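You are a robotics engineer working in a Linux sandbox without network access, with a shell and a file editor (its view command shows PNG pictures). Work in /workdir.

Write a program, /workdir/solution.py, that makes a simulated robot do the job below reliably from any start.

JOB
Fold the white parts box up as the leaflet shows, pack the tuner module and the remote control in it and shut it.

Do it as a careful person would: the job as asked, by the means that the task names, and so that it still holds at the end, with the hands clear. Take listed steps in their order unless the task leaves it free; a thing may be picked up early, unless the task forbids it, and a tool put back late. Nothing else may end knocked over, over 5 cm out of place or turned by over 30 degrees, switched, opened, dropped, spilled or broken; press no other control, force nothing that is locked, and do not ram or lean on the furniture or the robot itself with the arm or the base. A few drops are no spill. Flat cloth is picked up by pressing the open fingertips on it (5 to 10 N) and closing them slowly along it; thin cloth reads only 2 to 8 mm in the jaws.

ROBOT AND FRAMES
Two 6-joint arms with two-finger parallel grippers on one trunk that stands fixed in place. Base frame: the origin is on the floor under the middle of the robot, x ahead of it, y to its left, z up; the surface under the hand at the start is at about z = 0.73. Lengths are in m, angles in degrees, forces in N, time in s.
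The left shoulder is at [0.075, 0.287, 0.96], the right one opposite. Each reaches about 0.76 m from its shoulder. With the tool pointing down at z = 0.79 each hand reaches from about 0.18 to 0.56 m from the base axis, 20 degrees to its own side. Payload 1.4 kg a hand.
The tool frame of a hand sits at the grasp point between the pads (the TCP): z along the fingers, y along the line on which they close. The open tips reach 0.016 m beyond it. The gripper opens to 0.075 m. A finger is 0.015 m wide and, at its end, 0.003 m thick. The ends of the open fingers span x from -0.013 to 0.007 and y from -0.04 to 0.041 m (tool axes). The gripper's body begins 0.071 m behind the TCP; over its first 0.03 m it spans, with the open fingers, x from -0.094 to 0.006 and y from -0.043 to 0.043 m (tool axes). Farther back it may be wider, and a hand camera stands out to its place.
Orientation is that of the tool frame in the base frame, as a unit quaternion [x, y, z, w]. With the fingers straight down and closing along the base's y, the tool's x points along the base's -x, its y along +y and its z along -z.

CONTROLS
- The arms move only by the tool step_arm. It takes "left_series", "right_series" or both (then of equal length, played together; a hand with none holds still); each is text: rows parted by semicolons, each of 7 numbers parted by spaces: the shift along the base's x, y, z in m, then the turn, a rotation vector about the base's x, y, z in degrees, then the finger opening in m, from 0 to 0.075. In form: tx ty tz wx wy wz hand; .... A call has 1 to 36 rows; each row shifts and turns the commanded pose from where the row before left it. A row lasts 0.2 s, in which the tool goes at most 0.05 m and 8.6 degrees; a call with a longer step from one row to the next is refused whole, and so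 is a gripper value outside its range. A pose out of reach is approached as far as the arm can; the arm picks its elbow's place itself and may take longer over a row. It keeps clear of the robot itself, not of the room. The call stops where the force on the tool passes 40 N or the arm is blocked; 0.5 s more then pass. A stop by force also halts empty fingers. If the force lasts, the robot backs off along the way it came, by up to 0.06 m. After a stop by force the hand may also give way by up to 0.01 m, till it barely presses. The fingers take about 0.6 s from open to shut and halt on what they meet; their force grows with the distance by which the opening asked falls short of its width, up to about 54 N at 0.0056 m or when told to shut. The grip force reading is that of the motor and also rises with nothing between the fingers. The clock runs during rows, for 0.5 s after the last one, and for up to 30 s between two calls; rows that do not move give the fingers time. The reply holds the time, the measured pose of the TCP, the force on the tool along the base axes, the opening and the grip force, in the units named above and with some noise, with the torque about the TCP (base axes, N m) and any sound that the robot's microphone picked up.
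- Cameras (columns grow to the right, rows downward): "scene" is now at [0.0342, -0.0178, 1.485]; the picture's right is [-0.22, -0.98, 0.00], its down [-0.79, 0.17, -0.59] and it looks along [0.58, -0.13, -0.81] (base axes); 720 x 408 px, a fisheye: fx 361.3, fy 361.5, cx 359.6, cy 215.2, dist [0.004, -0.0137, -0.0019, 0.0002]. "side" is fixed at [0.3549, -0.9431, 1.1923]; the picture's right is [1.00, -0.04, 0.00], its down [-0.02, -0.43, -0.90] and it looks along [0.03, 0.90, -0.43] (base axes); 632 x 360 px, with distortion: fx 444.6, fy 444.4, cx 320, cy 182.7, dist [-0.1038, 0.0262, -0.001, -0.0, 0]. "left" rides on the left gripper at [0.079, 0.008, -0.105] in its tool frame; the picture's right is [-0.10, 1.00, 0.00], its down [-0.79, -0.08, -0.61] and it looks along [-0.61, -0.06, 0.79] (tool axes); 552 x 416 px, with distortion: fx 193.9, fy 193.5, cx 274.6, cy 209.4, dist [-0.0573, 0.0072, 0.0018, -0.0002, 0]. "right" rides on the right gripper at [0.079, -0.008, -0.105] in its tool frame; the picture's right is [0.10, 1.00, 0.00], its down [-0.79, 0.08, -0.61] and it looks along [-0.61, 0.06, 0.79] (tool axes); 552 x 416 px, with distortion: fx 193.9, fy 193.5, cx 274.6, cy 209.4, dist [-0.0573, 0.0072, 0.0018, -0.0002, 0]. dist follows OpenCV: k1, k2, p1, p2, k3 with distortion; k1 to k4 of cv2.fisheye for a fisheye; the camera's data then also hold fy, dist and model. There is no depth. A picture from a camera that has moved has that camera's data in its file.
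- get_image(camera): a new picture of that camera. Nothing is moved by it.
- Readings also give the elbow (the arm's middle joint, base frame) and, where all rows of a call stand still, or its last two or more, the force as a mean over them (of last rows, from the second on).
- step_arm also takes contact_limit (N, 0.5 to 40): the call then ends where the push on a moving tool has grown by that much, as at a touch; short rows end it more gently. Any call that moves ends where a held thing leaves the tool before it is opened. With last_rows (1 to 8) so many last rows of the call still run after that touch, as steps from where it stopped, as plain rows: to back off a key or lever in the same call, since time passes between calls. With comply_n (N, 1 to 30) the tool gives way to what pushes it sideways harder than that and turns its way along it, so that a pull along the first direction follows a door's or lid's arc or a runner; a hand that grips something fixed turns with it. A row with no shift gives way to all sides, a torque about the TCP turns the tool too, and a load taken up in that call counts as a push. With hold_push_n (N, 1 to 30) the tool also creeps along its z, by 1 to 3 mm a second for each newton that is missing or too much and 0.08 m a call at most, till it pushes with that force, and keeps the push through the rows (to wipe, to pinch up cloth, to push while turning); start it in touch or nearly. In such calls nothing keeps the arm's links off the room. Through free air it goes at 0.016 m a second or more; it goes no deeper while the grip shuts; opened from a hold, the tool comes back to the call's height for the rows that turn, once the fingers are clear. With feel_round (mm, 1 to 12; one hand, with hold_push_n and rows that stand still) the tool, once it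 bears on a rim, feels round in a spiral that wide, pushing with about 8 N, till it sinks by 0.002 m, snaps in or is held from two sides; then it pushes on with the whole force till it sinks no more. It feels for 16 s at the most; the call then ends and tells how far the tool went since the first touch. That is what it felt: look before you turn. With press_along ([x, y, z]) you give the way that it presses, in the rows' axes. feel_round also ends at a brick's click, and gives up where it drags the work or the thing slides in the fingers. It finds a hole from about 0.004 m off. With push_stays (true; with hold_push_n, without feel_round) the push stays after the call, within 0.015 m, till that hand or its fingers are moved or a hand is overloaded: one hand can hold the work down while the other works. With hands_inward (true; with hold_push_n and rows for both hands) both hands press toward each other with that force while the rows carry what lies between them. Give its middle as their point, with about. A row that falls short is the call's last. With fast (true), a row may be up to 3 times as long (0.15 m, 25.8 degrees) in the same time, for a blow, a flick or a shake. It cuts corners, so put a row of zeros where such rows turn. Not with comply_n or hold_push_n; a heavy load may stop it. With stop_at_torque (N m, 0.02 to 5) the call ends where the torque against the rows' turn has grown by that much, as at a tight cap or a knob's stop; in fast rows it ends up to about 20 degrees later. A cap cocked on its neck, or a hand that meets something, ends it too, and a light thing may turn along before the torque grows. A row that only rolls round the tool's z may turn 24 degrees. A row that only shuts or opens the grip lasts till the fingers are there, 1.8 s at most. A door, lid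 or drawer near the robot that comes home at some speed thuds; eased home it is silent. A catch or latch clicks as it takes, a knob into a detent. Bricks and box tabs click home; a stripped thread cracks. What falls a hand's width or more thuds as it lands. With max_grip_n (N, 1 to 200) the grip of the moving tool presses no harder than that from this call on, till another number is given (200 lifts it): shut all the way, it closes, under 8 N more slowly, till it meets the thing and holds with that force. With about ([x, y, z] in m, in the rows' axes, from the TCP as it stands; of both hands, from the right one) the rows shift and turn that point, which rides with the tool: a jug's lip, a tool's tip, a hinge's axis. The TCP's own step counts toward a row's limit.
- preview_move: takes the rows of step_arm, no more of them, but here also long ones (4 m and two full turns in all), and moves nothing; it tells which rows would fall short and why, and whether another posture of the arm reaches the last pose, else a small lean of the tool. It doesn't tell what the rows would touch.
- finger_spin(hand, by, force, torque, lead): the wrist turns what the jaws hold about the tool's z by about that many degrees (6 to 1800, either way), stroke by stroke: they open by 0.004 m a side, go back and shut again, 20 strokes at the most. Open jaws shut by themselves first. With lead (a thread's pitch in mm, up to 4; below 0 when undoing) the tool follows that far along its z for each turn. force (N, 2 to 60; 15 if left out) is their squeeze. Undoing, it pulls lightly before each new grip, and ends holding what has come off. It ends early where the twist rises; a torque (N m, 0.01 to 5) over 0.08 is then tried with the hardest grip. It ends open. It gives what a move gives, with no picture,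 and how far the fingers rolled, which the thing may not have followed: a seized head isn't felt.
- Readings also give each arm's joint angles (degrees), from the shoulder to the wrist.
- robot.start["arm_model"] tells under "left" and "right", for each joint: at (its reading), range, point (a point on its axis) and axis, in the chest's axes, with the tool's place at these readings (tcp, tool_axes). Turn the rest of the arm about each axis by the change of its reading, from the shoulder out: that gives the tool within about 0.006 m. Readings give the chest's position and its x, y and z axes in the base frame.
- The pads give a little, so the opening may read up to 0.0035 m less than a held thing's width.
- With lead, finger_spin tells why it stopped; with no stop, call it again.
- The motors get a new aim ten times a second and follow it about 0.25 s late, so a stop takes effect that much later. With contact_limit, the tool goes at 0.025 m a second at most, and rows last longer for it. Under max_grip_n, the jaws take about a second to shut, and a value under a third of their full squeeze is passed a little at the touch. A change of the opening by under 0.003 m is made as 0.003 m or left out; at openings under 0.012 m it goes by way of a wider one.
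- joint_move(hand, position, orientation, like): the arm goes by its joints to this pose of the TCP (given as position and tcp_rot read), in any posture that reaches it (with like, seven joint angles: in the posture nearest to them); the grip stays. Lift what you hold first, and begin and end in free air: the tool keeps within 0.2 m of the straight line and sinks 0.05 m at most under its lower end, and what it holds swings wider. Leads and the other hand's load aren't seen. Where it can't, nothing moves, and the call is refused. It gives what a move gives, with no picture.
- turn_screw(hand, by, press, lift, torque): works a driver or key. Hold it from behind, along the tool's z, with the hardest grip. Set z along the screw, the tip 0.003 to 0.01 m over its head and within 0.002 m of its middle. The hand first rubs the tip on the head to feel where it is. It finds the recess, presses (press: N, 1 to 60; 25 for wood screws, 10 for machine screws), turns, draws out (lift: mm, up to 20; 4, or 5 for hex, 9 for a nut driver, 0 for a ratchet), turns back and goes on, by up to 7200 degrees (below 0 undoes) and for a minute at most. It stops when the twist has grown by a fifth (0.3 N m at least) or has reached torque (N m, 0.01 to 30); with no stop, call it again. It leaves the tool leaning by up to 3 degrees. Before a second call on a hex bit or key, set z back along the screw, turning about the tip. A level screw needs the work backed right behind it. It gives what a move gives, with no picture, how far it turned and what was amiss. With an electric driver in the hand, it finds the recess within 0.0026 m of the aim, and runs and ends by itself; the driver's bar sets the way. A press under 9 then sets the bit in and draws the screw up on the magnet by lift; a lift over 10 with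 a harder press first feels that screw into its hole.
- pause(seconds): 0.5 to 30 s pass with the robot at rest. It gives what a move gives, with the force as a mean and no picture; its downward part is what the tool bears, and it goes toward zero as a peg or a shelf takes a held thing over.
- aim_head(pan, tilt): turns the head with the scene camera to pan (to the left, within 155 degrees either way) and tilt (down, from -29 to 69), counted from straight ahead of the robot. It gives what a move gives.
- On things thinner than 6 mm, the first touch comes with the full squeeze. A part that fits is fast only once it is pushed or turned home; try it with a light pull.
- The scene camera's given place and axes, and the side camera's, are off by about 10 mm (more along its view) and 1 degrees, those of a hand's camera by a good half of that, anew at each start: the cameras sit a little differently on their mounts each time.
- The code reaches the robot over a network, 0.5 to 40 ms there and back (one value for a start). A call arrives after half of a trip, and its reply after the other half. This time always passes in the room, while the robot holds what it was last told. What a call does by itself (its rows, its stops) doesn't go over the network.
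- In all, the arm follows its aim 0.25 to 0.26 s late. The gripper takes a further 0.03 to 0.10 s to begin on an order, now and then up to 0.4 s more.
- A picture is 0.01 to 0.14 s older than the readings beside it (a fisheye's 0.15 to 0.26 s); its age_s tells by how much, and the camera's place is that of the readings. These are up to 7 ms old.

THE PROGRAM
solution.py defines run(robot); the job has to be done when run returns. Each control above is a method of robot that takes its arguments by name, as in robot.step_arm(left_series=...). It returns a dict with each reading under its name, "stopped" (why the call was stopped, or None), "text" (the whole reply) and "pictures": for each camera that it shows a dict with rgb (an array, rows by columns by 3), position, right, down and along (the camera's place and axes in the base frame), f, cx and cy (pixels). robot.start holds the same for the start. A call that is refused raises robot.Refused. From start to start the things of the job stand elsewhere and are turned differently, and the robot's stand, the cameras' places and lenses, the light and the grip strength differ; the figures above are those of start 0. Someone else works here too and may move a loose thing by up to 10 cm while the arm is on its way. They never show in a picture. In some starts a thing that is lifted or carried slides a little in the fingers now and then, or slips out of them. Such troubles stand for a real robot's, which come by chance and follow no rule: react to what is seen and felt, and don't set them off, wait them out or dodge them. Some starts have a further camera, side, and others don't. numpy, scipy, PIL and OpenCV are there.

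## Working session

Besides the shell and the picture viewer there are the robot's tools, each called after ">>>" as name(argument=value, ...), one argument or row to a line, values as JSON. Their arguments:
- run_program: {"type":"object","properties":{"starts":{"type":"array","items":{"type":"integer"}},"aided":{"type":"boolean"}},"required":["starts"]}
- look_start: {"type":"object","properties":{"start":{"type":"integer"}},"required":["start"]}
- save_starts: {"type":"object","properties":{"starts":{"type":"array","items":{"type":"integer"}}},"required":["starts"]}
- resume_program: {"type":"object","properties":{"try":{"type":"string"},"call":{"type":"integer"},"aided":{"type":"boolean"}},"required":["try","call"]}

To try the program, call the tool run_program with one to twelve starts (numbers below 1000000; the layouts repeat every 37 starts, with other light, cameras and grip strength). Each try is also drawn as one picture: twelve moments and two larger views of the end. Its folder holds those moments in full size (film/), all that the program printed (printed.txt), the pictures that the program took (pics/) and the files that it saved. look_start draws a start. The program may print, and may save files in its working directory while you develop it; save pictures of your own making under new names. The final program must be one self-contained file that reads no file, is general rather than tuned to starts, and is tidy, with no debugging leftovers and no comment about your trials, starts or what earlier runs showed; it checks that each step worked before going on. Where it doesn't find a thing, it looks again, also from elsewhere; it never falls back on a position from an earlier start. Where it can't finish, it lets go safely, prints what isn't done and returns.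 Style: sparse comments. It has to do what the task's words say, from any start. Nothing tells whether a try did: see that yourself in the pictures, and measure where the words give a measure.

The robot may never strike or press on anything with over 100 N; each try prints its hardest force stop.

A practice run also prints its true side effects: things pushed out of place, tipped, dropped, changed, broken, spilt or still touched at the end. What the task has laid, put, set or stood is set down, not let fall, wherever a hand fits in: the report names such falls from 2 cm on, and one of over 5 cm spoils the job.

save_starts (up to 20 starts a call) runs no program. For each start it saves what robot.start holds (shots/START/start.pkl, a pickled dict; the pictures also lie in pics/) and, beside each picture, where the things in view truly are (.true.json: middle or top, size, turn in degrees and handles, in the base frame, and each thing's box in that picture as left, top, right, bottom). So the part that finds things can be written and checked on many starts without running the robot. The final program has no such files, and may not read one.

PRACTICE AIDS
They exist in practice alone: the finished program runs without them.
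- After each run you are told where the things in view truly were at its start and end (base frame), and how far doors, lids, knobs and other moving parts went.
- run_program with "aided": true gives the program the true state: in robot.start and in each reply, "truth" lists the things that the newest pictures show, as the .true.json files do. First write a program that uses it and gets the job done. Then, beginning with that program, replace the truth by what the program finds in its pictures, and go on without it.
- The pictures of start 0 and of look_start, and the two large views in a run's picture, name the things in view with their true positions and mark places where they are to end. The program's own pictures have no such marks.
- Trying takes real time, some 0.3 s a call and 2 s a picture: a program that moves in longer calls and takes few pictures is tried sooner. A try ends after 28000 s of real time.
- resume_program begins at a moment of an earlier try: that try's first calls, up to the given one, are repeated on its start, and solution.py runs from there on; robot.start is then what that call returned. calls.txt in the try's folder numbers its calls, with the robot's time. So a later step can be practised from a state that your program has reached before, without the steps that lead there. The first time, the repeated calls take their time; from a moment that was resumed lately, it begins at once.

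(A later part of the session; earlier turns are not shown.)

```bash
cd /workdir; ls runs | tail -20; wc -l src/*; cat src/k_job.py
```

```text
076_start135
076_start136
076_start139
076_start140
076_start141
076_start143
077_start130
078_start130
079_start150
079_start152
079_start154
079_start155
079_start158
079_start159
079_start160
079_start163
079_start181
079_start183
079_start184
079_start186
   160 src/a_arm.py
   125 src/b_box.py
   316 src/c_see.py
   121 src/cb_table.py
   268 src/d_rig.py
   100 src/e_plan.py
   204 src/f_fold.py
   194 src/g_walls.py
   166 src/h_pack.py
   202 src/i_lid.py
   164 src/j_place.py
   143 src/k_job.py
   105 src/z_debug.py
  2268 total


# ---------------------------------------------------------------- the job

class Step:
    """Its planner and its moves, the angles that it usually leaves, the least sum of these that will do,
    the margin that it should have, and the step on which it builds."""

    def __init__(self, name, planner, moves, subject=(), usual=None, least=0, need=0.35, basis=None):
        self.name, self.planner, self.moves, self.subject = name, planner, moves, subject
        self.usual, self.least, self.need, self.basis = usual or {}, least, need, basis

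    def plan(self, rig, box):
        return self.planner(rig, box, *self.subject)

    def done(self, rig, slack=0):
        if not self.usual:
            return self.subject[0].packed
        return sum(rig.box.angles[name] for name in self.usual) >= self.least - slack


def stages(first, things):
    """The leaflet's steps, in groups that can be done with the box at one place."""
    def raising_steps(name, usual, least):
        bend = Step(f'bend up the {name}', plan_fold, fold, [name], {name: 62}, 50)
        return [bend, Step(f'crease the {name}', plan_press, press_over, [name], {name: usual}, least, basis=bend)]
    second = other(first)
    ears = [Step(f'fold in the {ear}', plan_ear, fold_ear, [ear], {ear: 90}, EARS[ear.split()[1]][0] - 2)
            for side in (first, second) for ear in family(side + ' side')[1:]]
    return [raising_steps(first + ' side', 87, 77),
            [*raising_steps(second + ' side', 87, 77), *ears,
             Step('bend the top of the front wall', plan_fold, fold, ['top'], {'top': 8, 'inner': 8}, 8),
             Step('roll the front wall over the ears', plan_roll, roll_front, (), {'front': 90, 'top': 82, 'inner': 98}, 255)],
            [*raising_steps(first + ' wing', 100, 88), *raising_steps(second + ' wing', 100, 88),
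             Step('bend up the flap', plan_fold, fold, ['flap'], {'flap': 45}, 38)],
            [Step('lift the lid', plan_lift, lift_lid, (), {'back': 16, 'lid': 15}, 20, 0.3),
             Step('raise the back wall', plan_raise, raise_back, (), {'back': 46}, 34, 0.12)],
            [*(Step(f'pack the {thing.name}', plan_put, pack, [thing]) for thing in things),
             Step('shut the lid', plan_lid, shut_lid, (), {'back': 88, 'lid': 92}, 174)]]


def find_box(rig, efforts):
    for pan in (0, 15, -15):
        rig.stand_back(pan)
        shot = rig.shot('scene')
        if rig.glance(shot, efforts, least=0.5):
            return shot
    raise Trouble('the box was not found')


def survey(rig, things):
    shot = find_box(rig, ANYWHERE)
    rig.park()
    for hand in HANDS:
        rig.glance(rig.shot(hand), least=0.55)
    rig.table = Table(rig.belief.camera(*shot[:3]), rig.box, shot[3])
    rig.belief.table = rig.table.edge, rig.table.foot
    note(rig, None, 'table', rig.belief.table)  #D
    for thing in things:
        if not sight(rig, thing, shot, vec(450, 0, TABLE), 680):
            locate(rig, thing)
        rig.table.single_out(thing)


def let_go(rig):
    """Sets down what is carried, takes the load off both hands and draws them clear, the holding one last."""
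    if rig.carrying:
        (hand, way), rig.carrying = rig.carrying, None
        if rig.arms[hand].width > 12:
            rig.travel({hand: way.moved(Z * 30)})
            set_down(rig, hand, way, OPEN)
    for hand in sorted(HANDS, key=lambda hand: -rig.arms[hand].way.force[2]):
        arm = rig.arms[hand]
        here = arm.here().at(TIP).but(opening=min(arm.width + 20, OPEN) if arm.width > 1.5 else 0.0)
        for away in (-here.R[:, 2] * 80, Z * 80, Z * 30) if here.p[2] < rig.box.cloud()[:, 2].max() + 70 else ():
            try:
                rig.play({hand: [here] * 3 + through(here, here.moved(Z * 5), here.moved(Z * 5 + away))}, max_grip_n=200)
                break
            except Trouble:
                here = arm.here().at(TIP)
        rig.rest(hand)
    rig.park()


def recover(rig, step):
    """Lets go, and sees afresh how things stand."""
    let_go(rig)
    # Ears are left to the hands' cameras, as the head's sees them edge on.
    for name in step.usual:
        rig.belief.expect(name, rig.box.angles[name], 5 if 'ear' in name else 25)
    *view, balls = find_box(rig, FAR)
    for name in step.usual:
        rig.belief.expect(name, rig.box.angles[name], 12 if 'ear' in name else 7)
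    for thing in () if step.usual else step.subject:
        thing.packed = thing.lifted and thing.lies_in(rig.belief.camera(*view), rig.box, balls)
        if not thing.packed:
            locate(rig, thing)


def perform(rig, steps, eager):
    step, rig.failed, troubled = steps[0], set(), False
    for tries_left in range(7, -1, -1):
        try:
            if troubled:
                recover(rig, step)
            troubled = False
            if step.done(rig):
                return
            if tries_left:
                if step.basis and not step.basis.done(rig, 10):
                    perform(rig, [step.basis, *steps], False)
                options = arrange(rig, steps, eager)
                rig.failed.add((options[0].hand, options[0].key))
                step.moves(rig, *step.subject, *options)
        except (Trouble, ValueError) as trouble:
            print(f'Trying again to {step.name}: {trouble}.')
            troubled = True
    raise Trouble(f'it failed to {step.name}')


def run(robot):
    rig, left = Rig(robot), ['the whole job']
    rig = begin(robot)  #D
    things = [Thing('tuner module', 70, False, -17), Thing('remote control', 120, True, 33)]
    try:
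        survey(rig, things)
        first = max(HANDS, key=lambda side: plan_fold(rig, rig.box, side + ' side')[1].worth)
        rig.first, rig.things = first, things  #D
        groups = stages(first, things)
        left = [step.name for group in groups for step in group]
        for group in groups:
            for k in range(len(group)):
                perform(rig, group[k:], k == 0 and group is not groups[0])
                left.pop(0)
        rig.park()
        print('The box is folded, packed and shut.')
    except (Trouble, ValueError) as trouble:
        print(f'Stopped, as {trouble}. Not done: {", ".join(left)}.')
        try:
            let_go(rig)
        except Trouble as trouble:
            print(f'The hands may not be clear: {trouble}.')
    note(rig, None, 'END', {short(n): v for n, v in D.angles.items()}, 'real %.0f cpu %.0f' % (time.time() - D.t0, time.process_time()))  #D
```

```bash
cd /workdir; cat src/f_fold.py
```

```text
# ---------------------------------------------------------------- folding with one hand

class Edge:
    """A panel with a free edge: its crease's middle, the way out from there, its width, places to take it."""

    def __init__(self, middle, out, width, places):
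        self.middle, self.out, self.width, self.places = vec(*middle, 0), out, width, places
        self.along = np.cross(Z, out)


EDGES = {'top': Edge((0, -129.6), -Y, 63.4, (0, -15, 15)), 'flap': Edge((0, 262.6), Y, 49.6, (0, -40, 40)),
         'right side': Edge((96.5, 0), X, 58.2, (0, -45, 45)), 'left side': Edge((-96.5, 0), -X, 58.2, (0, -45, 45)),
         'right wing': Edge((92, 213), X, 50.1, (0, -10, 10)), 'left wing': Edge((-92, 213), -X, 50.1, (0, -10, 10))}
BENDS = {'side': (55, 90), 'wing': (55, 90), 'top': (10, 17), 'flap': (42, 55)}
LEAN = 45.0
KEPT = 0.49, 0.6
CREEP = 0.025


def pinching(box, edge, key, inset, lean=-2.5, opening=OPEN, push=0.0, torque=0.0, height=CARD, squeeze=0.0):
    """One fingertip on the parent panel, so far inside the crease, with the hand leaning inward."""
    place, side, pitch = key
    along = box.way(*edge.along)
    camera = azimuth(along * side)
    R = rot(-along * lean) @ attitude(camera, camera, pitch)
    tip = TIP + (6 * np.sign(pitch), -np.sign(R[:, 1] @ box.way(*edge.out)) * opening / 2, 0)
    spot = box.point(*(edge.middle + edge.along * place - edge.out * inset + Z * height))
    return Way(spot, R, tip, opening - squeeze, -Z * push, -along * torque)


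def plan_fold(rig, box, name):
    edge, card, options = EDGES[name], box.standing(family(name)), []
    states = [(12, -2.5, OPEN, 22, -500), (12, 25, 60, 19, 250), (15, LEAN, 60, 19, 250), (25, LEAN, 20, 19, 250)]
    for hand, *key in itertools.product(HANDS, edge.places, (1, -1), (-25, -12, 0, 12, 25)):
        ways = [pinching(box, edge, key, *state) for state in states[:2 if name == 'top' else 4]]
        options.append(Option(rig, hand, key, ways, card, abs(key[2]) / 33 + abs(key[0]) / 66, ways[1:]))
    return best(options)


def angle_of(box, name):
    return box.angles[name] + box.angles['inner'] * (name == 'top') + box.angles['back'] * (name == 'lid')


def expect_fold(rig, name, angle, sigma):
    if name == 'top':
        rig.belief.expect('top', angle / 2, 3)
        rig.belief.expect('inner', angle / 2, sigma)
    else:
        rig.belief.expect(name, angle, sigma)
    rig.belief.doubt(SLOTS['box'], (4, 4, 1.5))


def inset_for(edge, angle):
    return min(69 - edge.width * cos(angle) - CARD * sin(angle), 0.85 * edge.width)


def dwell(angle, top, aim):
    """How long to hold a crease at the top angle for it to creep to its aim, rather too briefly."""
    left = angle + 4 if angle > 0.42 * top else max(min(top * KEPT[1], top - 25), angle)
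    return float(np.clip((aim - left) / ((top - left) * CREEP), 0, 2 if top < aim + 10 else 12))


def pinch(rig, hand, name, key, aim, most):
    """Pins the parent panel with one finger and bends the panel up with the other."""
    box, edge = rig.box, EDGES[name]
    angle, width = angle_of(box, name), edge.width
    inset = inset_for(edge, angle)

    def way(*state, **more):
        return pinching(box, edge, key, inset, *state, **more)

    def opening(lean, angle):
        if angle < 90 + lean:
            return inset * cos(lean) + width * cos(angle - lean) + 1.5
        return (inset * sin(angle) + CARD) / sin(angle - lean)

    def carried(lean):
        """The panel's angle while its edge sticks to the outer pad."""
        return lean + np.degrees(np.arcsin(min((width * sin(angle) + inset * sin(lean)) / width, 1))) - 0.001

    first, torque = (-2.5, -500) if angle < 8 else (0, 0)
    slides = carried(most) > most + 50
    if slides:
        top = min(aim / KEPT[1], 90 + most + np.degrees(np.arcsin(inset * cos(most) / width)), 165)
        end = opening(most, top)
    else:
        top, end = carried(most), opening(most, carried(most)) - 4
    wait = dwell(angle, top, aim) if most < LEAN else 0
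    bite = 7 if angle < 8 else 5
    rows = [way(first, height=z) for z in (5, 3, 2)]
    rows += [way(first, OPEN, 22 * t, torque * t) for t in np.linspace(0.2, 1, 5)]
    rig.play({hand: rows}, max_grip_n=16 if angle < 25 else 13)
    rows = [way(first, opening(0, carried(0)), 22, torque, squeeze=bite)] * 2
    for lean in np.linspace(first, most, int((most - first) / 7) + 2)[1:]:
        span = max(opening(lean, carried(lean)), end)
        rows.append(way(lean, span, 20, 250, squeeze=min(bite + 2, span - end + 5 * (not slides))))
    if slides:
        rows += [way(most, g, 20, 250, squeeze=min(bite, g - end)) for g in np.linspace(span, end, 8)[1:]]
    rows += [rows[-1]] * (1 + int(wait * 5))
    back = [(most, end + 10, 16), (most, end + 22, 13), (most - 7, end + 35, 11), (most - 14, end + 48, 9), (most - 21, OPEN, 7)]
    rows += [way(lean, min(g, OPEN), push) for lean, g, push in back]
    rows += through(rows[-1], way(12, OPEN, 3), way(5, height=6))
    if rig.attempt({hand: rows})[0]:
        here = rig.arms[hand].way.at(rows[0].tip * (1, rig.arms[hand].width / rows[0].opening, 1))
        rig.play({hand: [here.but(opening=g, tip=here.tip * (1, g / here.opening, 1))
                         for g in np.linspace(here.opening + 10, OPEN, 4)]})
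    rig.go(hand, way(height=14), way(height=70), way(height=75).moved(box.way(*edge.out) * -40 * (top > 110)), max_grip_n=200)
    note(rig, hand, 'pinch from %.0f inset %.0f top %.0f end %.0f wait %.1f' % (angle, inset, top, end, wait))  #D
    expect_fold(rig, name, min(max(min(top - 17, top * KEPT[0]), angle) + wait * (top - angle) * CREEP, aim), 12)


def fold(rig, name, worker):
    """Bends a panel, pinch by pinch, till it stays at its least angle."""
    edge, hand, key, (least, aim) = EDGES[name], worker.hand, worker.key, BENDS[name.split()[-1]]

    def hover(height):
        return pinching(rig.box, edge, key, inset_for(edge, angle_of(rig.box, name)), height=height)
    rig.park(other(hand))
    rig.approach(hand, hover(75))
    angles = [-9, -9, -9]
    while True:
        angles.append(angle_of(rig.box, name))
        if angles[-1] >= least:
            return
        if angles[-1] < angles[-4] + 2:
            raise Trouble(f'the {name} bends no further')
        rig.go(hand, hover(70), hover(14))
        rig.look(hand, name if name != 'top' else None)
        rig.go(hand, hover(8))
        pinch(rig, hand, name, key, aim, LEAN if aim > 30 else 28)
        rig.look(hand)


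# ---------------------------------------------------------------- folding with two hands

STIFF = 0.014
HOLDS = {'side': [(-55, y) for y in (0, -50, 50)] + [(x, y) for y in (-100, 100, -160, 160) for x in (-50, 0)],
         'wing': [(x, y) for y in (240, 195, 150, 100) for x in (-60, 0)]}
CREASING = {'side': (149, 13), 'wing': (166, 0)}


def pressing(box, name, key, angle, off=0.0, load=0.0, weight=0.0):
    """Shut fingers against a panel at this angle: on its edge while it is low, then on its outer face."""
    edge, (place, camera, lean, pitch) = EDGES[name], key
    out, along = box.way(*edge.out), box.way(*edge.along)
    R = rot(along * lean) @ rot(out * pitch) @ attitude(azimuth(-out) + camera)
    up, inward = out * cos(angle) + Z * sin(angle), Z * cos(angle) - out * sin(angle)
    rim = box.point(*(edge.middle + edge.along * place + Z * CARD / 2)) + up * edge.width - inward * (CARD / 2 + off)
    shank = max(angle, 90 - lean)
    spot = rim - (out * cos(shank) + Z * sin(shank)) * 11
    tip = TIP + np.clip(3 * (R.T @ (inward if angle > 90 else -out)), -1, 1) * (6, 3, 0)
    spring = STIFF * np.ptp(PANELS[name][3] @ edge.along[:2]) * (12 + 0.47 * angle) / (edge.width - 11)
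    return Way(spot, R, tip, 0.0, inward * load * spring - (Z + out * 0.15) * weight)


def plan_press(rig, box, name):
    edge, card, workers, kind = EDGES[name], box.standing(family(name)), [], name.split()[-1]
    top, weight = CREASING[kind]
    for hand, *key in itertools.product(HANDS, edge.places, range(-135, 181, 45), (-10, 5), (0, -25, 25)):
        ways = [pressing(box, name, key, *state) for state in ((55, 12), (110, 0, 1), (top, 0, 1, weight))]
        cost = (key[2] < 0) * (0.4 + (key[1] == 0)) + abs(key[3]) / 60 + abs(key[0]) / 300 + 0.4 * (abs(key[1]) > 90)
        workers.append(Option(rig, hand, key, ways, card, cost))
    swept = np.concatenate([box.folded({name: angle}).standing() for angle in (90, 130, top)])
    return with_holder(rig, box, workers, [(x * (edge.out[0] or 1), y, CARD) for x, y in HOLDS[kind]], swept)


def press_over(rig, name, worker, holder):
    """Pushes a panel over and holds it down till its crease has set, while the other hand holds the box."""
    hand, key, (top, weight) = worker.hand, worker.key, CREASING[name.split()[-1]]
    arm = rig.arms[hand]

    def way(*state):
        return pressing(rig.box, name, key, *state)
    rig.park(hand)
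    hold(rig, holder)
    rig.approach(hand, way(rig.box.angles[name], 14).moved(Z * 45))
    angle = rig.box.angles[name]
    rows = through(arm.way, way(angle, 14).moved(Z * 12), way(angle, 12), way(angle))
    rows += [way(a, 0, min((a - angle) / 30, 1)) for a in np.linspace(angle, top - 9, 11)[1:]]
    rig.play({hand: rows + line(rows[-1], way(top, 0, 1, weight), 5)})
    # The crease goes soft under the load. Pressed too deep, a side wall bends its ears backward.
    level, wait = arm.here().p[2], 7.0
    while weight and wait > 0.5 and arm.here().p[2] > level - 2.1:
        rig.call('pause', seconds=0.5)
        wait -= 0.5
    if weight:
        note(rig, hand, 'easing', wait)  #D
        rig.play({hand: [arm.here().but(force=arm.way.force / 2)]})
    rig.call('pause', seconds=wait)
    note(rig, hand, 'pressed')  #D
    rows = line(arm.way, way(top - 12, 0, 0.8), 5)
    rows += [way(a, 0, 0.8 * max(a - 100, 0) / (top - 112)) for a in np.linspace(top - 12, 75, 9)[1:]]
    rig.play({hand: rows + through(rows[-1], way(75, 5).moved(Z * 45))})
    note(rig, hand, 'up')  #D
    rig.belief.expect(name, 0.595 * top, 8)
    for child in family(name)[1:]:
        rig.belief.expect(child, -12, 14)
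    rig.look(hand)
    rig.park(hand)
    release(rig, holder.hand)
    rig.belief.expect(name, rig.box.angles[name], 5)
    rig.look(holder.hand)
```

```bash
cd /workdir; cat src/g_walls.py; cat src/z_debug.py
```

```text
# The least angle at which an ear has to stay, and how far it is bent for that.
EARS = {'front': (78, 150), 'back': (88, 167)}
EAR_GRIPS = [(-1, 30, 12, 0), (-1, 41, 3, 0), (-1, 41, 12, 0), (1, 30, 3, 0), (1, 30, 12, 0), (1, -12, 12, 0),
             *itertools.product([1], (0, 15), (3, 12), (0, -20, 20))]


def corner(ear):
    return (1 if 'right' in ear else -1), (1 if 'back' in ear else -1)


def sweeping(box, ear, key, angle, slack=14.0, height=24.0, out=0.0, push=0.0):
    """One finger against an ear at this angle, the other outside the ear's side wall."""
    (s, t), (side, pitch, lean, twist) = corner(ear), key
    R = rot(box.way(0, s) * lean) @ attitude(azimuth(box.way(0, -t * side)) + twist, azimuth(box.way(0, t)), pitch)
    opening, normal = 6 + slack + 42 * sin(angle), vec(s * cos(angle), t * sin(angle), 0)
    tip = TIP + (6 * side, -np.sign(R[:, 1] @ box.way(s, 0)) * (opening / 2 + 3 * (angle < 90)), 0)
    spot = vec(s * (98 + out - 42 * sin(angle)), t * (68.3 + 42 * cos(angle)), height) + normal * CARD / 2
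    return Way(box.point(*spot), R, tip, opening, box.way(*-normal * push))


def cracking(box, ear, key, angle, height=14.0, out=0.0, push=0.0):
    """The outer pad against the ear. Pushed any higher, the side wall tips in and the ear jams on the floor."""
    (s, t), way = corner(ear), sweeping(box, ear, key, angle, 0, height, out, push)
    opening = np.interp(angle, (-50, 0), (OPEN, 45))
    tip = TIP + (6 * key[0], np.sign(way.R[:, 1] @ box.way(s, 0)) * opening / 2, 0)
    return way.moved(box.way(0, t * 6 * cos(angle))).but(opening=opening, tip=tip)


def righting(box, ear, key, out, height, push=0.0):
    """The outer finger against the ear's side wall."""
    (s, t), R = corner(ear), sweeping(box, ear, key, 90).R
    tip = TIP + (6 * key[0], np.sign(R[:, 1] @ box.way(s, 0)) * 20, 0)
    return Way(box.point(s * (98 + out), t * min(30, 36 - key[1] * 0.4), height), R, tip, 40.0, box.way(-s * push, 0))


def plan_ear(rig, box, ear):
    card, workers = box.standing(family(PANELS[ear][0])), []
    for hand, key in itertools.product(HANDS, EAR_GRIPS):
        side, pitch, lean, twist = key
        ways = [cracking(box, ear, key, -55, out=12), sweeping(box, ear, key, 0, 0, 55), cracking(box, ear, key, 60),
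                sweeping(box, ear, key, 90, push=2), sweeping(box, ear, key, 160, 0)]
        ways += [righting(box, ear, key, -1, 42, 3.5)] * ('back' in ear)
        cost = abs(pitch - (8 if side > 0 else 35)) / 60 + 0.4 * (side < 0) + abs(lean - 6) / 50 + abs(twist) / 50
        workers.append(Option(rig, hand, key, ways, card, cost))
    return with_holder(rig, box, workers, [(0, -corner(ear)[1] * y, CARD) for y in (50, 100, 150)], box.standing())


def right_wall(rig, hand, ear, key):
    """Pushes a side wall in till its ears stand on the floor. The crease's friction keeps it there."""
    way = functools.partial(righting, rig.box, ear, key)
    rig.go(hand, way(22, 85), way(22, 60), way(20, 42), way(10, 42, 1), way(3, 42, 2), way(0, 42, 3), way(-1, 42, 3.5))
    note(rig, hand, 'nudged')  #D
    rig.go(hand, way(0, 42, 1.5), way(3, 42), way(14, 42), way(14, 85))
    note(rig, hand, 'left')  #D
    rig.belief.expect(PANELS[ear][0], 89, 3)


def fold_ear(rig, ear, worker, holder):
    """Sweeps an ear round and squeezes it against its side wall, while the other hand holds the box."""
    hand, key, wall, (least, top) = worker.hand, worker.key, PANELS[ear][0], EARS[ear.split()[1]]

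    def way(*state, **more):
        return sweeping(rig.box, ear, key, *state, **more)

    def astride(angle, *state):
        return cracking(rig.box, ear, key, angle, *state)

    def push(rows):
        rig.play({hand: rows})
        if norm(rig.arms[hand].here().p - rows[-1].p) > 22:
            raise Trouble(f'the {ear} jammed')
    rig.park(hand)
    hold(rig, holder)
    rig.approach(hand, astride(0, 85, -25))
    for k in range(4):
        angle = rig.box.angles[ear]
        if k and angle >= least:
            break
        if angle < 30:
            start, low = np.clip(angle - 25, -110, -55), 7 + 7 * sin(max(key[1], 0))
            rows = through(rig.arms[hand].way, astride(start, 85, 12))
            rows += line(rows[-1], astride(start, low + 1, 12), 5)
            push(rows + [astride(a, low + max(a, 0) / 5, 12 * min(a, 0) / start, 2) for a in np.linspace(start, 70, 14)])
            note(rig, hand, 'cracked')  #D
            rig.belief.expect(ear, 35, 12)
            rig.go(hand, astride(45, 20), astride(35, 24, 8), astride(35, 80, 8))
        out, start = 24 * np.tan(np.radians(key[2])), np.clip(angle - 35, 0, 45)
        rows = through(rig.arms[hand].way, way(start, 0, 80, 10))
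        rows += line(rows[-1], way(start, 0, 22, 10), 4)
        push(rows + [way(a, min(a / 6, 8), max(21 - a / 5, 12 + a / 10), push=2) for a in np.linspace(start, 110, 9)])
        note(rig, hand, 'swept')  #D
        rows = [way(110 + (top - 110) * t, 8 * min(1.2 - 1.2 * t, 1), out=out * t, push=2 * (1 - t)) for t in np.linspace(1 / 6, 1, 6)]
        rig.play({hand: rows + [rows[-1]] * 2})
        note(rig, hand, 'top')  #D
        rig.call('pause', seconds=8)
        rows = [way(a, 3 + (top - a) / 10, out=out) for a in np.linspace(top, 60, 9)]
        above = way(55, 16, 85, out)
        rig.play({hand: rows + through(rows[-1], above, above.moved(rig.box.way(corner(ear)[0] * -35, 0)))})
        note(rig, hand, 'up')  #D
        rig.belief.expect(ear, 0.58 * top, 12)
        rig.belief.expect(wall, 83, 5)
        rig.look(hand)
    if min(rig.box.angles[name] for name in family(wall)) > 60:
        right_wall(rig, hand, ear, key)
    rig.park(hand)
    release(rig, holder.hand)


def nudging(box, panel, key, y, lean, opening=0.0, push=0.0, ahead=0.0, facing=1):
    """The leading fingertip on a panel's outer face, at this y of the flat blank, the hand leaning outward."""
    (place, side, pitch), k, inward = key, NAMES.index(panel), box.way(0, facing)
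    camera = azimuth(box.way(side, 0))
    R = rot(np.cross(inward, Z) * lean) @ attitude(camera, camera, pitch)
    tip = TIP + (6 * np.sign(pitch), np.sign(R[:, 1] @ inward) * (opening / 2 + 1.5), 0)
    return Way(box.on(k, vec(place, y, 0)), R, tip, opening, box.R[k, :, 2] * push + inward * ahead)


NUDGES = list(itertools.product((0, -20, 20), (1, -1), (-25, -12, 0, 12, 25)))


def rolling(box, key, front, roll, reach, *state):
    return nudging(box.folded({'front': front, 'top': roll / 2, 'inner': roll / 2}), 'inner', key, -136.4 - reach, *state)


def plan_roll(rig, box):
    states = [(0, 12, 70, 40), (15, 27, 46, 40, 0, 3), (90, 40, 42, 22, 70, 3), (90, 100, 38, 18, 62, 4, 1),
              (90, 180, 42, 0, 10, 0, 4)]
    card = box.standing(family('front') + ['right front ear', 'left front ear'])
    swept = np.concatenate([box.folded({'front': 90, 'top': a, 'inner': a}).standing() for a in (20, 45)])
    workers = [Option(rig, hand, key, [rolling(box, key, *state) for state in states], card, abs(key[0]) / 100 + abs(key[2]) / 60)
               for hand in HANDS for key in NUDGES]
    return with_holder(rig, box, workers, [(x, y, CARD) for y in (35, 20, 50) for x in (0, -40, 40)], swept)


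def between(*states, count):
    """States that run evenly from each of these to the next."""
    return [state for a, b in zip(states, states[1:]) for state in np.linspace(a, b, count + 1)[1:]]


def rock_home(rig, hand, astride):
    """The tabs jam on the floor under a plain squeeze. Rocking the grip walks them to their slots."""
    def rocked(lean):
        return astride.but(R=rot(rig.box.way(lean, 0)) @ astride.R, opening=0.0, force=-Z * 4)
    rig.heard = ''
    rig.play({hand: [rocked(0)] * 4}, max_grip_n=25)
    for k in range(12 if rig.arms[hand].width > 5 else 0):
        lean = 9 if rig.arms[hand].width > 15 else 7
        rig.go(hand, rocked(lean), rocked(-lean), rocked(0), max_grip_n=25 if k < 7 else 40)
        note(rig, hand, 'rocked')  #D
        if 'click' in rig.heard:
            break
    rig.go(hand, rocked(-6), rocked(0))
    free = astride.but(opening=30.0)
    rig.play({hand: [free] * 3 + line(free, free.moved(Z * 70), 4)}, max_grip_n=200)
    note(rig, hand, 'open')  #D
    return 'click' in rig.heard


def roll_front(rig, worker, holder):
    """Raises the front wall, rolls its top over the ears and squeezes the inner wall home."""
    hand, key = worker.hand, worker.key

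    def way(*state):
        return rolling(rig.box, key, *state)

    def entry():
        box = rig.box
        spot = way(box.angles['front'], angle_of(box, 'top'), 56, 40).moved(box.way(0, -14, -12))
        return spot.moved(Z * max(TABLE + 6 - spot.p[2], 0))
    rig.park(hand)
    hold(rig, holder)
    rig.approach(hand, entry().moved(rig.box.way(0, -15, 60)))
    rig.go(hand, entry().moved(rig.box.way(0, -8, 10)), entry())
    note(rig, hand, 'entry')  #D
    front, roll = rig.box.angles['front'], angle_of(rig.box, 'top')
    states = [(front, roll, 52, 40, 0, 0, 0), (max(front, 15), roll + 15, 48, 40, 0, 2, 0),
              (max(front, 45), roll + 22, 47, 35, 0, 2, 0), (max(front, 70), roll + 24, 46, 28, 35, 2, 0),
              (88, roll + 26, 46, 22, 70, 2.3, 0), (88, max(75, roll + 30), 44, 20, 72, 4, -1),
              (89, max(100, roll + 35), 44, 18, 66, 4.5, 0), (90, 122, 45, 12, 51, 4.5, 2), (90, 141, 44, 7, 38, 3, 3),
              (90, 153, 43, 3, 29, 1.5, 3), (90, 166, 41, 0, 18, 0, 2)]
    rig.go(hand, entry().moved(rig.box.way(0, 14)))
    rig.play({hand: [way(*state) for state in between(*states, count=5)]})
    note(rig, hand, 'rolled')  #D
    if not rock_home(rig, hand, way(90, 180, 42, 0, 10).at(TIP)):
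        rig.belief.expect('front', 55, 20)
        expect_fold(rig, 'top', 100, 20)
        raise Trouble('the tabs of the front wall did not click home')
    for name, angle in (('front', 90), ('top', 82), ('inner', 98), ('right side', 89), ('left side', 89),
                        ('right front ear', 90), ('left front ear', 90)):
        rig.belief.expect(name, angle, 1)
    rig.park(hand)
    release(rig, holder.hand)


# ================================================================ debugging
import os, pickle, sys, time
np.set_printoptions(precision=1, suppress=True, linewidth=200)
TRUE = {'front wall': 'front', 'wall top': 'top', 'inner wall': 'inner', 'back wall': 'back', 'lid flap': 'flap',
        'right lid wing': 'right wing', 'left lid wing': 'left wing'}
class D: calls = 0; angles = {}; pose = None; things = {}; shown = {}; cheat = True; tilt = 0; t0 = time.time(); z = 0
def short(n): return ''.join(w[0].upper() for w in n.split()[:-1]) + n.split()[-1]
def fmt(v, d=0): return ' '.join('%.*f' % (d, x) for x in v)
def take_truth(reply):
    for t in reply.get('truth') or []:
        n = t['name'][16:]; n = TRUE.get(n, n)
        if t['name'] == 'white parts box': D.pose = vec(t['centre'][0] * 1000, t['centre'][1] * 1000, t['yaw']); D.tilt = t['tilt']; D.z = t['centre'][2] * 1000 - 731
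        elif t['name'].startswith('white parts box') and 'now' in t: D.angles[n] = t['now']
        else: D.things[t['name']] = t
def note(rig, hand, *words):
    out = [D.calls, *words]
    if hand:
        a = rig.arms[hand]; b = rig.box; w = a.here(); J = jacobian(hand, a.q, a.way.tip)[:3]; W = 1 / (FRICTION * STIFFNESS + 30)
        F = np.linalg.lstsq(np.r_[J.T * W[:, None], np.eye(3) / 20], np.r_[STIFFNESS * (inverse(hand, *a.command) - a.q) * W, ZERO], rcond=None)[0]
        out += ['|', hand[0], 'tip', fmt((w.p - b.origin) @ b.axes), 'err', fmt((w.p - a.way.p) @ b.axes), 'F', fmt(F @ b.axes), 'g %.1f' % a.width]
        if rig.arms[other(hand)].way.force.any() and rig.reply[other(hand) + '_force'][2] < 9: out += ['HOLD', rig.reply[other(hand) + '_force'][2]]
    ch = {n: v for n, v in D.angles.items() if abs(v - D.shown.get(n, 0)) > 1.5}; D.shown.update(ch)
    out += ['|', *('%s %.0f' % (short(n), v) for n, v in ch.items())]
    if D.pose is not None:
        d = D.pose - D.shown.get('pose', D.pose); d[2] = wrap(d[2])
        if abs(d).max() > 2 or D.tilt > 1.5: out += ['| box moved', fmt(d), 'tilt %.0f' % D.tilt]
        if abs(d).max() > 2 or 'pose' not in D.shown: D.shown['pose'] = D.pose
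    print(' '.join(map(str, out)).replace('np.float64', '').replace("'", ''))
def save(rig):
    os.makedirs('st', exist_ok=True)
    if rig.table and not os.path.exists('table.pkl'): pickle.dump(rig.table, open('table.pkl', 'wb'))
    pickle.dump(({'lying': rig.table.things if rig.table else [], **{k: v for k, v in vars(rig).items() if k not in ('robot', 'reply', 'table')}}, {k: v for k, v in vars(D).items() if k[0] != '_'}), open('st/%d.pkl' % D.calls, 'wb'))
_call, _attempt, _rest, _glance, _picture = Rig.call, Rig.attempt, Rig.rest, Rig.glance, Rig.picture
def call(rig, control, **kw):
    r = _call(rig, control, **kw); D.calls += 1; take_truth(r)
    extra = [l[:170] for l in r['text'].split('\n') if 'left_position' in r and not l.startswith(('left_', 'right_', 'time', 'chest', 'head', 'left joints', 'right joints', 'stops so far'))]
    if extra: print('  ', D.calls, '>>', extra, [fmt(r[h + '_force']) for h in HANDS] if r['stopped'] else '')
    return r
def attempt(rig, *a, **k): r = _attempt(rig, *a, **k); save(rig); return r
def rest(rig, hand): _rest(rig, hand); save(rig)
def picture(rig, name):
    cam = _picture(rig, name); c = copy.copy(cam); del c.red, c.blue, c.grey, c.light, c.warmth
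    pickle.dump(dict(cam=c, name=name, q={h: a.q for h, a in rig.arms.items()}, width={h: a.width for h, a in rig.arms.items()}, belief=rig.belief, balls=rig.blockers(name), angles=dict(D.angles), pose=D.pose, things=D.things), open('p_%03d_%s.pkl' % (D.calls, name), 'wb'))
    D.last = cam; return cam
def glance(rig, shot, *a, **kw):
    name = shot[0]; found = _glance(rig, shot, *a, **kw)
    if D.pose is None: return found
    d = rig.belief.x[18:21] - D.pose; d[2] = wrap(d[2]); A = rig.box.angles
    bad = {short(n): '%.0f/%.0f' % (A[n], v) for n, v in D.angles.items() if abs(A[n] - v) > 5.5 and n not in ('top', 'inner')}
    if abs(A['top'] + A['inner'] - D.angles.get('top', 0) - D.angles.get('inner', 0)) > 6: bad['roll'] = '%.0f+%.0f' % (A['top'], A['inner'])
    if not found or bad or abs(d[:2]).max() > 12 or abs(d[2]) > 4 or name == 'scene':
        print('  ', D.calls, 'VISION', name, found, '%.2f' % rig.belief.share, fmt(d, 1), bad)
    return found
def note_route(rig, hand, ways):
    arm = rig.arms[hand]; cloud = rig.box.cloud(); gaps = []
    for w in ways:
        b = arm_balls(hand, arm.joints(w) + arm.error, w.opening)
        gaps.append([(cdist(b[:, :3], cloud).min(1) - b[:, 3]).min(), (rig.table.room(b[:, :3]) - b[:, 3]).min() if rig.table else 99, gap(b, rig.arms[other(hand)].balls())])
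    gaps = np.array(gaps)
    if gaps.min() < 12: print('  ', D.calls, 'ROUTE', hand, 'gaps', fmt(gaps.min(0)), 'at', gaps.argmin(0), 'of', len(gaps))
def note_thing(rig, th, name, found):
    T = D.things.get(th.name)
    if T and th.p is not None:
        e = (th.p - vec(*T['centre']) * 1000) @ rot(Z * (T['yaw'] + 90))
        print('  ', D.calls, 'SEEN', th.name[:6], name, found, '%.2f' % th.score, 'at', fmt(th.p[:2]), 'err', fmt(e[:2]), '%.0f' % (wrap(2 * (th.yaw - T['yaw'] - 90)) / 2), 'z %.0f tilt %.0f' % (T['centre'][2] * 1000 - 738, T['tilt']))
    else: print('  ', D.calls, 'SEEN', th.name[:6], name, found, '%.2f' % th.score)
Rig.call, Rig.attempt, Rig.rest, Rig.glance, Rig.picture = call, attempt, rest, glance, picture
class Loader(pickle.Unpickler):
    def find_class(self, module, name): return globals()[name] if name in ('Belief', 'Arm', 'Way', 'Camera', 'Option', 'Thing', 'Shape', 'Table', 'TopView') else super().find_class(module, name)
def load(f): return Loader(open(f, 'rb')).load()
def begin(robot, state=None):
    sys.stdout = open('log.txt', 'w', buffering=1)
    import types; sys.modules.setdefault(Rig.__module__, types.SimpleNamespace(**globals()))
    if not state:
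        take_truth(robot.start); return Rig(robot)
    rig = Rig.__new__(Rig); rig.carrying = None; rig.heard = ''; a, d = load('/workdir/runs/%s/st/%d.pkl' % state); vars(rig).update(a)
    rig.table = load('/workdir/runs/%s/table.pkl' % state[0]); rig.table.things = rig.lying; del rig.lying
    for k, v in d.items(): setattr(D, k, v)
    rig.robot, rig.reply = robot, robot.start; take_truth(robot.start)
    for arm in rig.arms.values(): arm.read(robot.start)
    return rig

def overlay(cam, shape, balls, scale=2):
    e = Outline(cam, shape, balls, (180, 570)); off, found = e.measure(cam, 2); im = cv2.resize(cam.rgb[..., ::-1], None, fx=scale, fy=scale, interpolation=cv2.INTER_CUBIC).copy()
    for p, o, f in zip(e.at, off, found): cv2.circle(im, tuple(np.round((p + 0.5) * scale - 0.5).astype(int).tolist()), 1, (0, 200, 0) if f and abs(o) < 1.2 else (255, 100, 0) if f else (0, 0, 255), -1)
    return im

def carry_on(robot, state, name, stop=None):
    rig = begin(robot, state); going = False
    try:
        for g, group in enumerate(stages(rig.first, rig.things)):
            for k, st in enumerate(group):
                going |= name in st.name
                if going:
                    perform(rig, group[k:], k == 0 and g > 0)
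                    if stop and stop in st.name: return
    except Trouble as e: print('STOPPED', e); let_go(rig)
    note(rig, None, 'END', {short(n): v for n, v in D.angles.items()})
def offline(run, call):
    rig = Rig.__new__(Rig); a, d = load('/workdir/runs/%s/st/%d.pkl' % (run, call)); vars(rig).update(a)
    rig.table = load('/workdir/runs/%s/table.pkl' % run); rig.table.things = rig.lying
    for k, v in d.items(): setattr(D, k, v)
    return rig
```

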